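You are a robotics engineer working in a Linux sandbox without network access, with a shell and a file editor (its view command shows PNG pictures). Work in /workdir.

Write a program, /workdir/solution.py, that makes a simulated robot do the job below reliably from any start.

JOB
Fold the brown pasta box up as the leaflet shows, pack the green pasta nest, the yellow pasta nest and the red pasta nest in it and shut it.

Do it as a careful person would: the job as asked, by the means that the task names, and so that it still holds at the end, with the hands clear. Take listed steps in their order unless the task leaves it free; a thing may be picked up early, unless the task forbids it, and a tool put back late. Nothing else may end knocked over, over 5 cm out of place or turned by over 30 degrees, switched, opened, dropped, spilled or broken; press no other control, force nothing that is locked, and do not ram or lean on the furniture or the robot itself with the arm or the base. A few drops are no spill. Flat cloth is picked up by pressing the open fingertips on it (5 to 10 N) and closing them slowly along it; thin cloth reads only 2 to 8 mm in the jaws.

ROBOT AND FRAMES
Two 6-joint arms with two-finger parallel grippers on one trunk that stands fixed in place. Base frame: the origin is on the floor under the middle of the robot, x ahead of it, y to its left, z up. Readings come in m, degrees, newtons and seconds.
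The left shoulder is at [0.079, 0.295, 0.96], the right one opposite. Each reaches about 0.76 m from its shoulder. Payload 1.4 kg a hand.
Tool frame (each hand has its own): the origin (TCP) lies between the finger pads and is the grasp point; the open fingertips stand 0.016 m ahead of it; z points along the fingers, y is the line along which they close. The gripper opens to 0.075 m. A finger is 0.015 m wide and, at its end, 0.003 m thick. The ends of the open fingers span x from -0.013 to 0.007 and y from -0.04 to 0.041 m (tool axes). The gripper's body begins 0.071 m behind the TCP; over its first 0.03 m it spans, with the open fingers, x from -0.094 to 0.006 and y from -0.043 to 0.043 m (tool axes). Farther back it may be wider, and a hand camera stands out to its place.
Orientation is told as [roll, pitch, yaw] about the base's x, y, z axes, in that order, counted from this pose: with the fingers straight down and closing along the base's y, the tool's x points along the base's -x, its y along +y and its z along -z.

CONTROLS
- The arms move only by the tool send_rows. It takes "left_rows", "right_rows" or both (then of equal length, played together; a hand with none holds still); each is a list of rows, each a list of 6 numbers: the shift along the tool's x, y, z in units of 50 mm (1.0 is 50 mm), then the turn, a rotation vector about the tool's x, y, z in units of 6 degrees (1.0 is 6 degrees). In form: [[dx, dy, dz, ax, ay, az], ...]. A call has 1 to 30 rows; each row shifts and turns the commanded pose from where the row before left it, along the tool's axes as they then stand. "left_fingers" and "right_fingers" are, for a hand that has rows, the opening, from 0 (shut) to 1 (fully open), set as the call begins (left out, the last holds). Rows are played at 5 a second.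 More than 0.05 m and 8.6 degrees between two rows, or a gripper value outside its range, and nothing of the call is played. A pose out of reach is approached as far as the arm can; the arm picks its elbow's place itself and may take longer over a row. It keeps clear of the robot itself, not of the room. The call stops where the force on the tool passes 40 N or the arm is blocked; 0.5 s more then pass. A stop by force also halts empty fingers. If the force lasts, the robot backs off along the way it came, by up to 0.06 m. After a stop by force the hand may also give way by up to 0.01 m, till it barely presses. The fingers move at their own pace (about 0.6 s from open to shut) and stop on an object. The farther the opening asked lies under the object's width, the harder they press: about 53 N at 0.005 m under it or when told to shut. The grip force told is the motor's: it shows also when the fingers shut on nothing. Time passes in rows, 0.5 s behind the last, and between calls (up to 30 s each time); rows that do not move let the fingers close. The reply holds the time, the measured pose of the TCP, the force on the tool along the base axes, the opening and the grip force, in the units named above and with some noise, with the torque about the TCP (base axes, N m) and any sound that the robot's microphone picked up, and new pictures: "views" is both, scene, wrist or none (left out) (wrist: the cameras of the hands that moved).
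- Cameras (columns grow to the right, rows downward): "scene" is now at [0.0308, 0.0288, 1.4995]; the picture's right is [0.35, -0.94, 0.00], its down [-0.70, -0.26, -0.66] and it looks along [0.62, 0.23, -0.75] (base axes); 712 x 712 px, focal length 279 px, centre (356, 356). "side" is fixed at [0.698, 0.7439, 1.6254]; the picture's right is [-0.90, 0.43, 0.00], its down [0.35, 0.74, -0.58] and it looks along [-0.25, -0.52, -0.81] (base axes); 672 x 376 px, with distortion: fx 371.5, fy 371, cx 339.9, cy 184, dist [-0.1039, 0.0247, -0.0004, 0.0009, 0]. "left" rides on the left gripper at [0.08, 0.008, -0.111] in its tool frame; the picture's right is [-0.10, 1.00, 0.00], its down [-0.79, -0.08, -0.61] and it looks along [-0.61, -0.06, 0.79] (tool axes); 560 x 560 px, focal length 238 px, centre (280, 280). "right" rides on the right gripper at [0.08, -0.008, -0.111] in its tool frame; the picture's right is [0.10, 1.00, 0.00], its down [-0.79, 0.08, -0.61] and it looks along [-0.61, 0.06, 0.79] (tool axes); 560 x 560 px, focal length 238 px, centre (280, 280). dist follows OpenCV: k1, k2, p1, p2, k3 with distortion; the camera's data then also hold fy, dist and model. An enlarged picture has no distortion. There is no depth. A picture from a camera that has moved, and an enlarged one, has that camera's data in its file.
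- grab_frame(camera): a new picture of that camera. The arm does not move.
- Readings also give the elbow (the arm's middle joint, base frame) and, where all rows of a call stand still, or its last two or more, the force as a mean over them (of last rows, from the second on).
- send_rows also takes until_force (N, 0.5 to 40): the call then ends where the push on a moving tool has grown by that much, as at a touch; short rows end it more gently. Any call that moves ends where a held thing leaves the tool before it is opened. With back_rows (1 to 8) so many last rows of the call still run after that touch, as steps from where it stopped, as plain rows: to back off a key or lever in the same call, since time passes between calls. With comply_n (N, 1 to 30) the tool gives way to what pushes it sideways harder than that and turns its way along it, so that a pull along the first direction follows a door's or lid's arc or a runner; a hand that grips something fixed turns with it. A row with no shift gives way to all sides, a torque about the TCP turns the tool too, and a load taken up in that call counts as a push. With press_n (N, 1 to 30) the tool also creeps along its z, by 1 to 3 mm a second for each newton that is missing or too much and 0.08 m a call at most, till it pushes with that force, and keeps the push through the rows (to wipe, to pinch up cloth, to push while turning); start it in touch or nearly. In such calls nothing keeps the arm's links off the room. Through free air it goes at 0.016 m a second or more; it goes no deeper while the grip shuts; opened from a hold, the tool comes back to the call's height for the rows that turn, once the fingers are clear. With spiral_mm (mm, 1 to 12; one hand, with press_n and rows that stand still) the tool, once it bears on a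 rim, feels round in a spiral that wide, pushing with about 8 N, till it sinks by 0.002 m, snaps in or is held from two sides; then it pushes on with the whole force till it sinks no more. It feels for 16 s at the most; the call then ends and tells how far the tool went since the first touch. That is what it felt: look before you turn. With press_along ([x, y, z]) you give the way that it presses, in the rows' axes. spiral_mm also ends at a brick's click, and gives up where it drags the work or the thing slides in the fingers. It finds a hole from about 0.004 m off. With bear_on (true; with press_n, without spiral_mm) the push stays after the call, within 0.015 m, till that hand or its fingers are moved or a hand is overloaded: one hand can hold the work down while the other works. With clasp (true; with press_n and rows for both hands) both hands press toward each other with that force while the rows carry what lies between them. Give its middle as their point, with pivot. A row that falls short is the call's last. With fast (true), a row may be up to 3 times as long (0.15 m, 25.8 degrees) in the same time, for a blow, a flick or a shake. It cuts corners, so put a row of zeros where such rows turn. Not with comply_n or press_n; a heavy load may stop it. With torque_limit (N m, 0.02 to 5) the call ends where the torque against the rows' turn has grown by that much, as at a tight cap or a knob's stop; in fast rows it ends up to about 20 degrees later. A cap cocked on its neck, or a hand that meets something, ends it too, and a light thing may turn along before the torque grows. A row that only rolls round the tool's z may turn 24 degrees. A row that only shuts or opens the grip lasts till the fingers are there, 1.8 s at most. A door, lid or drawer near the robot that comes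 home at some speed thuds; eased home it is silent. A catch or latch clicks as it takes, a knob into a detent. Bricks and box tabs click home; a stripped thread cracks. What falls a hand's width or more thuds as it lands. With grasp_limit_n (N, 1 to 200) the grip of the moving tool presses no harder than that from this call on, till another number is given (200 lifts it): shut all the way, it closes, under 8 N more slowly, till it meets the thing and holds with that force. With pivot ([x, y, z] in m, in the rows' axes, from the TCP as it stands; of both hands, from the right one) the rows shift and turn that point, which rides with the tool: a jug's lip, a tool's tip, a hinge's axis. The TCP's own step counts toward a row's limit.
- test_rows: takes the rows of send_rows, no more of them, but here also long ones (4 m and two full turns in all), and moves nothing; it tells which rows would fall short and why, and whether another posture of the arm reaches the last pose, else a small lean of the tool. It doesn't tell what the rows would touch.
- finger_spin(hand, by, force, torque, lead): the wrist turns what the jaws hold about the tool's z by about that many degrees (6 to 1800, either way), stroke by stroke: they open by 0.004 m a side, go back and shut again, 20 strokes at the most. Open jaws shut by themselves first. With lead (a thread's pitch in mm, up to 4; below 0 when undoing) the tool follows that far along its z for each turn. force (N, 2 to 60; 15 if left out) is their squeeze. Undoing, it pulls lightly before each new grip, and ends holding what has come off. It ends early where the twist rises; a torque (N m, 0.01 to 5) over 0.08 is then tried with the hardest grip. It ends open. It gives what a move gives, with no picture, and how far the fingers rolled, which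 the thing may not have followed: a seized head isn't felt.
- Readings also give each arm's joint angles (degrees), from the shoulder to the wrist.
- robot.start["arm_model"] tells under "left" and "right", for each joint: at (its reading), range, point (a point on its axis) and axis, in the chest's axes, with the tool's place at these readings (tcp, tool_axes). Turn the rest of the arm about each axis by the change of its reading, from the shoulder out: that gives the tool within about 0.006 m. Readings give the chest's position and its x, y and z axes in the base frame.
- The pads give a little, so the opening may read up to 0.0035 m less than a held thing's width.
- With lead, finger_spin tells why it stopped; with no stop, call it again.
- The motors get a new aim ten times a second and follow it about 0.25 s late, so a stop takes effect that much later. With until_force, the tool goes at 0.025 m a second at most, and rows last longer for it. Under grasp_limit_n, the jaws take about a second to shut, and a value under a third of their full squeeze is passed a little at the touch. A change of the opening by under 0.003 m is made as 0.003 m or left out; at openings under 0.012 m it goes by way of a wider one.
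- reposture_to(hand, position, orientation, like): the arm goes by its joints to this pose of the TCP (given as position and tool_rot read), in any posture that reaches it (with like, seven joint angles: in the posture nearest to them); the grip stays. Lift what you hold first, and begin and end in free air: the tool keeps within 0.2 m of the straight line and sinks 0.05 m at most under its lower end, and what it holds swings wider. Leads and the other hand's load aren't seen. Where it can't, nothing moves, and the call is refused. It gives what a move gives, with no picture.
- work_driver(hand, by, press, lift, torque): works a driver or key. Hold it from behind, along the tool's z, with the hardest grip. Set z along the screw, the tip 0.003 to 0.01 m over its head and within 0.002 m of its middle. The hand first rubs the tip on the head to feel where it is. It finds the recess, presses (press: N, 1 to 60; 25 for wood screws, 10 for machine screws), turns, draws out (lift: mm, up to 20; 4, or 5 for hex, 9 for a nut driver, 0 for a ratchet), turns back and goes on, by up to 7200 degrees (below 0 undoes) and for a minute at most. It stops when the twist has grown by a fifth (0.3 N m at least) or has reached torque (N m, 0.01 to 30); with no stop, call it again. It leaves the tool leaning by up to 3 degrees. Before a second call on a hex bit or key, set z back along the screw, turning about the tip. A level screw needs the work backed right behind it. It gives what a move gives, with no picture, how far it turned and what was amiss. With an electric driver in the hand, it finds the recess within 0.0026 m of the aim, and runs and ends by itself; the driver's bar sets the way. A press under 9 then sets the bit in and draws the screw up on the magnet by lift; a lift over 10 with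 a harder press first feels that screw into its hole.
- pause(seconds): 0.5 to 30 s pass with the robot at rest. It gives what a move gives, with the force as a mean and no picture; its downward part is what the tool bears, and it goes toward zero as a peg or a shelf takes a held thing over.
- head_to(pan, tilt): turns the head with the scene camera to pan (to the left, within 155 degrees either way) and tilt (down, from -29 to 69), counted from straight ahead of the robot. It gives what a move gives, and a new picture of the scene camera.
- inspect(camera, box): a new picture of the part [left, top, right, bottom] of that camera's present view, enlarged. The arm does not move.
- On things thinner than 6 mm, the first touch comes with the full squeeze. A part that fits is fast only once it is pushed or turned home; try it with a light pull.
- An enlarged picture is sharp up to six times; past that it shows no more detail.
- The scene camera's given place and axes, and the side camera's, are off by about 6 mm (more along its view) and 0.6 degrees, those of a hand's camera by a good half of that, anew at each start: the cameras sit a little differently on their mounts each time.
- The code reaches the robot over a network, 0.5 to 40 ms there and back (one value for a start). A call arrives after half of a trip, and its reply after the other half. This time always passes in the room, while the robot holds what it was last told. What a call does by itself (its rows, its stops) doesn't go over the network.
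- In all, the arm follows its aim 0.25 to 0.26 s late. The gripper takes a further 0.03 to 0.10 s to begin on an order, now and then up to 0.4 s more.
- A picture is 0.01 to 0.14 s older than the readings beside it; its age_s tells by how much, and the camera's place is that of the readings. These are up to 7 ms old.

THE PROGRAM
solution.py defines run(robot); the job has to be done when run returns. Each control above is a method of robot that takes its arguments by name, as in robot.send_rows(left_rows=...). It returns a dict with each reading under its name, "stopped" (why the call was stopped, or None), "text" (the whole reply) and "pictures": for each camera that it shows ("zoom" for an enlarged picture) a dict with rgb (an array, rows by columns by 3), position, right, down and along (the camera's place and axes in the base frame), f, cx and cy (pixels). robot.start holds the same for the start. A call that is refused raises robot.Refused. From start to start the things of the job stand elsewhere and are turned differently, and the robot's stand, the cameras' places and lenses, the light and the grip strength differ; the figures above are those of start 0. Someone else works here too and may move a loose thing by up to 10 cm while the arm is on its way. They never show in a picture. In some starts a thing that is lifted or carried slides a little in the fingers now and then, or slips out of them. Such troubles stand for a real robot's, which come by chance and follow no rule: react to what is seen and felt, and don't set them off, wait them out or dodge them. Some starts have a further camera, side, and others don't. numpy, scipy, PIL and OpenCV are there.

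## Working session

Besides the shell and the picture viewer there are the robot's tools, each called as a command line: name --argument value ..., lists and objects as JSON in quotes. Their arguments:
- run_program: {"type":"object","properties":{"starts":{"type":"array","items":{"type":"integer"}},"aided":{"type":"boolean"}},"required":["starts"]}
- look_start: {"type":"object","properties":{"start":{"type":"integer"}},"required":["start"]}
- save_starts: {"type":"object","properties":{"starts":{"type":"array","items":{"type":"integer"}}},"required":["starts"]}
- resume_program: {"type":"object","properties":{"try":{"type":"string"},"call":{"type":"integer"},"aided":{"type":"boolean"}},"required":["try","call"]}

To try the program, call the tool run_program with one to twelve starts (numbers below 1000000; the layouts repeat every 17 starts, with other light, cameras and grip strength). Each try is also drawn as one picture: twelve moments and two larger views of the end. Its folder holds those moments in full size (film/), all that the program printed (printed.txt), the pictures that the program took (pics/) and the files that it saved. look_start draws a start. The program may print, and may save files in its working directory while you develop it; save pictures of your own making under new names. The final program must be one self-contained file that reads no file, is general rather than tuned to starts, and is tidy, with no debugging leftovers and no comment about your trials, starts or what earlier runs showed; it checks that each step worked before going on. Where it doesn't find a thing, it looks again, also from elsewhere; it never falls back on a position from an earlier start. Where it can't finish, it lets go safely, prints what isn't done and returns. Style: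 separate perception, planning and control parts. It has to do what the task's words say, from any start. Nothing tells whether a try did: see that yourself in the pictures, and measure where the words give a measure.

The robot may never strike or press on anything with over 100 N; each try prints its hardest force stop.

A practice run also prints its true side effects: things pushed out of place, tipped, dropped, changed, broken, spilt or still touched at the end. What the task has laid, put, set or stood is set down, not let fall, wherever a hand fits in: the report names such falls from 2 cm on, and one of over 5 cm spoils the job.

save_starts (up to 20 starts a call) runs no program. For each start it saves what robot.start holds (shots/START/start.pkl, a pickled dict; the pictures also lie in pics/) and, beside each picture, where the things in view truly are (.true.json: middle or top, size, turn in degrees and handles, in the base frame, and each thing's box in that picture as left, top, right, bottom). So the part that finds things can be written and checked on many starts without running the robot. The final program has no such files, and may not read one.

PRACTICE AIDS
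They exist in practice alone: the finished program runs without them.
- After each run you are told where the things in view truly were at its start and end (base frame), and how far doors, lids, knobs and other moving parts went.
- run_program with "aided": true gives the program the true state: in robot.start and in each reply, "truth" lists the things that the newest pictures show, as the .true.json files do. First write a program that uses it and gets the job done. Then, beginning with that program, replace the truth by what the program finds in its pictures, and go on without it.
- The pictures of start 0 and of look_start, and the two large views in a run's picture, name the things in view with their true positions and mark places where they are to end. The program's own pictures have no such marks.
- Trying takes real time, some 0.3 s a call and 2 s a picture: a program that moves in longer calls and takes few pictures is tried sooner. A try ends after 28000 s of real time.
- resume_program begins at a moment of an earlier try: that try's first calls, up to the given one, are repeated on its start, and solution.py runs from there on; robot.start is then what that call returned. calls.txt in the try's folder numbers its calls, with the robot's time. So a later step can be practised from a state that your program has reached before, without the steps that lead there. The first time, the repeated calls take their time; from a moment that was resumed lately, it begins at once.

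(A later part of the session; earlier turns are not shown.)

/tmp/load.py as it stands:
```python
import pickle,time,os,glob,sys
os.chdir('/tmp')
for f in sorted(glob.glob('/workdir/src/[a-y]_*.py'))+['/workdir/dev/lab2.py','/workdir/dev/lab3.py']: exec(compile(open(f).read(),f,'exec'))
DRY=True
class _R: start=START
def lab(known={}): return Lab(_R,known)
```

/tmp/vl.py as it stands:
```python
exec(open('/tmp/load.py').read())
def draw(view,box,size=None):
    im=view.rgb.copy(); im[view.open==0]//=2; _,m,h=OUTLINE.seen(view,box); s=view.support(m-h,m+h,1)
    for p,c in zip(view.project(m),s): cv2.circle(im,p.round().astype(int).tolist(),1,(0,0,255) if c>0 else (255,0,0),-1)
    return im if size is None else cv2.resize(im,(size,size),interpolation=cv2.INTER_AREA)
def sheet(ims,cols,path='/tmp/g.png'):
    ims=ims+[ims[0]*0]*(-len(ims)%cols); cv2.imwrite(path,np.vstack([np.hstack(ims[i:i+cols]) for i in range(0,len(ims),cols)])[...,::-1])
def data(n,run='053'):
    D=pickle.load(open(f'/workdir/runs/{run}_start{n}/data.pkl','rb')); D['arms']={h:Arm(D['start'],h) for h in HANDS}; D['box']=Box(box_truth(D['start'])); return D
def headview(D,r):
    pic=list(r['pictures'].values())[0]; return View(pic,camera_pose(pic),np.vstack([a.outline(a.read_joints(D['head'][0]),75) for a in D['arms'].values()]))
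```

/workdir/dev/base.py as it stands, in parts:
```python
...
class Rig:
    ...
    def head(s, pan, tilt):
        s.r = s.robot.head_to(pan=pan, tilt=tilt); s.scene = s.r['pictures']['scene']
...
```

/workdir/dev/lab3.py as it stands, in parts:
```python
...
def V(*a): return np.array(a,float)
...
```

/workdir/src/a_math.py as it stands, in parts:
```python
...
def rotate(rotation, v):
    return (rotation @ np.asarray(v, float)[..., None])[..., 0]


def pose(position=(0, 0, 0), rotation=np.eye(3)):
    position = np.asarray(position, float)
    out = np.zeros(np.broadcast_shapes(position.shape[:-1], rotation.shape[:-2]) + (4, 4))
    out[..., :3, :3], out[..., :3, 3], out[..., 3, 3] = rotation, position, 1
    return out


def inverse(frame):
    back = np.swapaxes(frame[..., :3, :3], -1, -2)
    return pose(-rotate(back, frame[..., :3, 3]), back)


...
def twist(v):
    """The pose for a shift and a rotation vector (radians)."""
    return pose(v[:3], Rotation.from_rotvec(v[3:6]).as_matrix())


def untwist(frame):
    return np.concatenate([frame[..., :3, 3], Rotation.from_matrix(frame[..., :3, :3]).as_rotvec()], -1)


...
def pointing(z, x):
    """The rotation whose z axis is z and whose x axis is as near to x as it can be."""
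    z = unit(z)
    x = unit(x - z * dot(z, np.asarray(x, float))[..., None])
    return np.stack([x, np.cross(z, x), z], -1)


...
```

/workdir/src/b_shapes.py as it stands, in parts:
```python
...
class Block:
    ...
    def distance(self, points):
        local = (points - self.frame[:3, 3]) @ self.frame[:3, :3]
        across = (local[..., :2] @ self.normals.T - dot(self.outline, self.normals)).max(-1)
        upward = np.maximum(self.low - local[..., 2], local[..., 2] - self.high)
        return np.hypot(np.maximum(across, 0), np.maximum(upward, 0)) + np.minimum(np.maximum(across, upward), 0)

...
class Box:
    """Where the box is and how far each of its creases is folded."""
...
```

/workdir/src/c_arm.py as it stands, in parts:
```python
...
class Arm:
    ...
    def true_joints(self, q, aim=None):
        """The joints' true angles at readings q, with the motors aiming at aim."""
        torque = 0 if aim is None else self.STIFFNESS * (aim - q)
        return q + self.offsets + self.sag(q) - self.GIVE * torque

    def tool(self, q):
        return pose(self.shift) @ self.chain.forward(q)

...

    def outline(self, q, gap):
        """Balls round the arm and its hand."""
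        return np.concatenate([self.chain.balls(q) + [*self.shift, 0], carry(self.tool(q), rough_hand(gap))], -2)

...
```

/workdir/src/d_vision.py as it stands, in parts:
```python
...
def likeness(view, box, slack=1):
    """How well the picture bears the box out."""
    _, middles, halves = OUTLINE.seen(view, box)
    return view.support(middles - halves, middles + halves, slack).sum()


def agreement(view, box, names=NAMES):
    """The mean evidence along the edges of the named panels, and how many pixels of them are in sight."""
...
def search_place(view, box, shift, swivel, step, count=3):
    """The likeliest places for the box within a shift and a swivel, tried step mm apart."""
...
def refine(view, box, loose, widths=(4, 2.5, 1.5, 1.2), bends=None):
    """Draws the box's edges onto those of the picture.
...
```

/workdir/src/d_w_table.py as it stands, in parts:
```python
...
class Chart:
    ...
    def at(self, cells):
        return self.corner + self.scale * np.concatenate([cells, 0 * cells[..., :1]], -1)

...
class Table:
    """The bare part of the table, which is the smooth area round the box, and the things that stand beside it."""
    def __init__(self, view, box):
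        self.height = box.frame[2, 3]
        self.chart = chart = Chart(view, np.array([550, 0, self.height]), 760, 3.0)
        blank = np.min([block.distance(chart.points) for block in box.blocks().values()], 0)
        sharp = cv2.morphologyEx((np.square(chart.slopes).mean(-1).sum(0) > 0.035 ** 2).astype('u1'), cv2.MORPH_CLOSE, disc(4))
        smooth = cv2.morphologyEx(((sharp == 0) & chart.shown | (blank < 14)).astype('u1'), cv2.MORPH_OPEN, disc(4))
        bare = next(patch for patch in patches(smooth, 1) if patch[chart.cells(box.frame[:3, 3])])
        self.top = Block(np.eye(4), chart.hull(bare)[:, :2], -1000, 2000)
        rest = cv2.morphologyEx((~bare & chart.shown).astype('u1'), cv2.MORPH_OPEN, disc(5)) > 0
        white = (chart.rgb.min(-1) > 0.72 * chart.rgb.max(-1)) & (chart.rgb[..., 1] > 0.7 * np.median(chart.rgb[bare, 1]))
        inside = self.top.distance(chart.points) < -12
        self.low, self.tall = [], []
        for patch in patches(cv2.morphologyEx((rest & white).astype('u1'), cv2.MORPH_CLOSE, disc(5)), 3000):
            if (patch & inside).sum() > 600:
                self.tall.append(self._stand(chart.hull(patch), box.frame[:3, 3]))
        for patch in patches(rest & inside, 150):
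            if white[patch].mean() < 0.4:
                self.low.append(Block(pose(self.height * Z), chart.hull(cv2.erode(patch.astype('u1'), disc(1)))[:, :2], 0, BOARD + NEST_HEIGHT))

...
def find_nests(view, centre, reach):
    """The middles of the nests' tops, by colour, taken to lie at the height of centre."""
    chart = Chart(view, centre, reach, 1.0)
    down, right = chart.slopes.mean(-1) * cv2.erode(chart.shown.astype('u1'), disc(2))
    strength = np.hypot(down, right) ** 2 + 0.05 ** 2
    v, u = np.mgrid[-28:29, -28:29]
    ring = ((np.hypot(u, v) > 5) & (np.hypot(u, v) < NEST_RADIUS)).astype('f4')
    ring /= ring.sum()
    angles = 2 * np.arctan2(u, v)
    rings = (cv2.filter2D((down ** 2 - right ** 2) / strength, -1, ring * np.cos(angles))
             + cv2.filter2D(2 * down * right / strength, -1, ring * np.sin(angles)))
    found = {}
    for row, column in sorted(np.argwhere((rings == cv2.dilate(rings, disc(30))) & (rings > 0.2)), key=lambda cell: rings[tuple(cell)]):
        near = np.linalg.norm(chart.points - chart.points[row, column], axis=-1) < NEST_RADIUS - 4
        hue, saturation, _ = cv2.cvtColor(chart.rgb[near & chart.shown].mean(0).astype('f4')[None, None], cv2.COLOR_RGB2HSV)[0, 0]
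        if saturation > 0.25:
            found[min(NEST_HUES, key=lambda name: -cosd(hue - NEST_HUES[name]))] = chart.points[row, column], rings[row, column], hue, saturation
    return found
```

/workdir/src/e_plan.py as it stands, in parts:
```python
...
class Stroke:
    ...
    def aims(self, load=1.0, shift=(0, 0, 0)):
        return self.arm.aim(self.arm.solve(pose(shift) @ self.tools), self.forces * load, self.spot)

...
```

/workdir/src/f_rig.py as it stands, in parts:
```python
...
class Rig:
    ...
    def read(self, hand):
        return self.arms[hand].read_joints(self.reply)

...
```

```bash
cd /workdir
git mv 2>/dev/null; mv src/f_rig.py src/g_rig.py
cat > src/d_x_calib.py <<'E'


# ======================================================================================
# Perception: how the arms and cameras truly stand
# ======================================================================================

def level(frame, height=None):
    """The frame set flat on the table."""
    position = frame[:3, 3] if height is None else (*frame[:2, 3], height)
    return pose(position, pointing(Z, frame[:3, 0]))


class Sighting:
    """The flat blank as one camera saw it. A hand's camera comes with the joints' readings and aims."""

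    def __init__(self, view, arm=None, readings=None, aims=None):
        self.view, self.arm, self.readings, self.aims = view, arm, readings, aims
        self.relative = self.whitener = self.quality = None

    def fit(self, boxes, loose, widths):
        """Fits the blank from each first guess and keeps the best."""
        fits = [refine(self.view, box, loose, some) for box in boxes for some in widths]
        box, information = max(fits, key=lambda fit: likeness(self.view, fit[0]))
        self.relative, self.quality = inverse(self.view.frame) @ box.frame, agreement(self.view, box)[0]
        back = inverse(self.relative)
        lever = np.block([[back[:3, :3], np.cross(np.eye(3), back[:3, 3]) @ back[:3, :3]], [np.zeros((3, 3)), back[:3, :3]]])
        wobble = lever * np.r_[[0.6] * 3, [0.0035] * 3] * (self.arm is not None)
        self.whitener = np.linalg.inv(np.linalg.cholesky(np.linalg.inv(information / 4 + 1e-6 * np.eye(6)) + wobble @ wobble.T))
        return box


def calibrate(arms, head, sightings, guess):
    """Sets the arms' errors so that all sightings agree. Gives the blank's frame and the error of the head's camera."""
    of_arm = np.r_[[0.04] * 6, [4.0] * 3, [2.5] * 3, [0.005] * 3]
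    spread = np.r_[15, 15, 10, 0.035, 5, 5, 8, [0.009] * 3, of_arm, of_arm]
    groups = {arm: [sighting for sighting in sightings if sighting.arm is arm] for arm in arms.values()}
    ordered = [head] + [sighting for group in groups.values() for sighting in group]
    relatives, whiteners = np.array([each.relative for each in ordered]), np.array([each.whitener for each in ordered])

    def apply(x):
        x = x * spread
        cameras = [head.view.frame @ twist(x[4:10])]
        for (arm, group), errors in zip(groups.items(), x[10:].reshape(2, -1)):
            arm.offsets, arm.shift, arm.mount = errors[:6], errors[6:9], errors[9:]
            cameras.extend(arm.eye(np.array([each.readings for each in group]), np.array([each.aims for each in group])))
        return pose(x[:3]) @ guess @ twist(x[3] * np.eye(6)[5]), x[4:10], np.array(cameras)

    def misfit(x):
        frame, _, cameras = apply(x)
        return np.r_[rotate(whiteners, untwist(inverse(frame) @ cameras @ relatives)).ravel(), x]

    x = np.zeros(len(spread))
    for loss in ('soft_l1', 'cauchy'):
        x = least_squares(misfit, x, loss=loss, f_scale=1.5, ftol=1e-4).x
    frame, head_error, cameras = apply(x)
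    expected = {each: Box(each.view.frame @ inverse(camera) @ frame) for each, camera in zip(ordered, cameras)}
    return frame, head_error, expected


def survey(arms, head, sightings, box):
    """Finds the blank in each picture and calibrates, then does both again from the better guesses."""
    for sighting in sightings:
        sighting.fit(search_place(sighting.view, box, 40, 9, 5, 2) + [box], (15, 15, 12, 4, 4, 4), [(16, 12, 9, 6, 4, 2.5, 1.5, 1.2)])
    for sighting, expected in calibrate(arms, head, sightings, box.frame)[2].items():
        guesses = [expected, Box(sighting.view.frame @ sighting.relative)]
        sighting.fit(guesses, (4, 4, 4, 1, 1, 1), [(5, 3.5, 2.5, 1.5, 1.2), (2.5, 1.5, 1.2)])
    frame, head_error, _ = calibrate(arms, head, sightings, box.frame)
    return Box(frame), head_error
E
python3 - <<'E'
s=open('src/c_arm.py').read()
s=s.replace('''    def outline(self, q, gap):''','''    def eye(self, readings, aim):
        """The true pose of the hand's camera."""
        return self.tool(self.true_joints(readings, aim)) @ self.camera @ twist(self.mount)

    def outline(self, q, gap):''')
open('src/c_arm.py','w').write(s)
s=open('src/d_w_table.py').read()
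s=s.replace("np.square(chart.slopes).mean(-1).sum(0) > 0.035 ** 2","np.square(chart.slopes).sum(0).max(-1) > 0.042 ** 2")
s=s.replace("chart.points[row, column], rings[row, column], hue, saturation","chart.points[row, column]")
open('src/d_w_table.py','w').write(s)
E
cat > /tmp/t8.py <<'E'
exec(open('/tmp/vl.py').read())
ims=[]; OUT={}
for n in range(17):
    D=data(n,'053' if n in (2,3,0,10,14) else '054'); v=headview(D,D['head'][0]); t=time.time()
    c=search_place(v,Box(pose((420,100,750))),280,180,14); fits=[refine(v,b,(20,20,6,0.6,0.6,5),(4,2.5,1.5,1.2))[0] for b in c]; b=max(fits,key=lambda b:likeness(v,b)); t=time.time()-t
    b=b.at(level(b.frame,750)); e=untwist(inverse(D['box'].frame)@b.frame)
    T=Table(v,b); im=T.chart.rgb.copy(); pts=T.chart.points+[0,0,2]
    for bl,c in [(T.top,(0,0,255))]+[(x,(255,0,0)) for x in T.low]+[(x,(0,160,0)) for x in T.tall]: im[np.abs(bl.distance(pts)+1)<3]=c
    ims.append(cv2.resize(im[::-1,::-1][60:420,20:480],(320,250),interpolation=cv2.INTER_AREA))
    print(n,[round(likeness(v,b)) for b in fits],e[:2],round(np.degrees(e[5]),1),round(t,1),len(T.low),len(T.tall),list(find_nests(v,V(500,-100,783),400)))
    del T.chart; OUT[n]=(b,T,{t['name'].split()[0]:V(*t['centre'])*1000+12*Z for t in D['start']['truth'] if 'nest' in t['name']})
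sheet(ims,5); pickle.dump(OUT,open('/workdir/dev/layouts.pkl','wb'))
E
python3 /tmp/t8.py
```

```text
0 [323, 158, 23] [4.7 3.8] 0.6 2.8 3 1 ['red', 'green']
1 [348, 186, 72] [-0.9  0.6] -0.9 2.8 1 1 ['yellow', 'green', 'red']
2 [247, 72, 40] [-2.6  3.2] -0.6 2.8 5 1 ['yellow', 'red', 'green']
3 [444, 212, 212] [-10.9  -0.4] -0.0 2.8 1 1 ['red', 'green', 'yellow']
4 [348, 99, 99] [-5.8 10. ] 0.7 2.7 1 1 ['red', 'green', 'yellow']
5 [366, 195, 93] [-0.6  4.8] -0.1 2.8 1 2 ['red', 'green', 'yellow']
6 [361, 176, 36] [ 9.8 -3.8] 0.6 2.7 1 1 ['red', 'green']
7 [483, 224, -66] [0.4 9.7] -0.2 2.9 2 1 ['green', 'yellow', 'red']
8 [378, 189, 56] [ 1.7 -0.7] 0.4 2.8 4 1 ['yellow', 'green', 'red']
9 [365, 194, 73] [ 6.6 -2. ] 0.2 2.8 1 2 ['red', 'green', 'yellow']
10 [476, 219, 93] [ -0.9 -10.5] -0.1 2.8 1 1 ['yellow', 'red', 'green']
11 [511, 250, 250] [-5.3 -0.8] 0.2 2.7 1 1 ['green', 'red', 'yellow']
12 [284, 138, 62] [ 8.4 -9.3] 0.4 2.7 2 1 ['yellow', 'red', 'green']
13 [338, 196, -23] [-7.8 -3. ] -0.0 2.7 3 1 ['red', 'green']
14 [246, 121, 77] [10.2 -4. ] 0.6 2.7 1 1 ['red', 'yellow', 'green']
15 [420, 200, 200] [3.6 6.6] 0.1 2.7 1 1 ['green', 'yellow', 'red']
16 [316, 159, 17] [-1.3  9.4] 0.6 2.7 3 1 ['green']
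```

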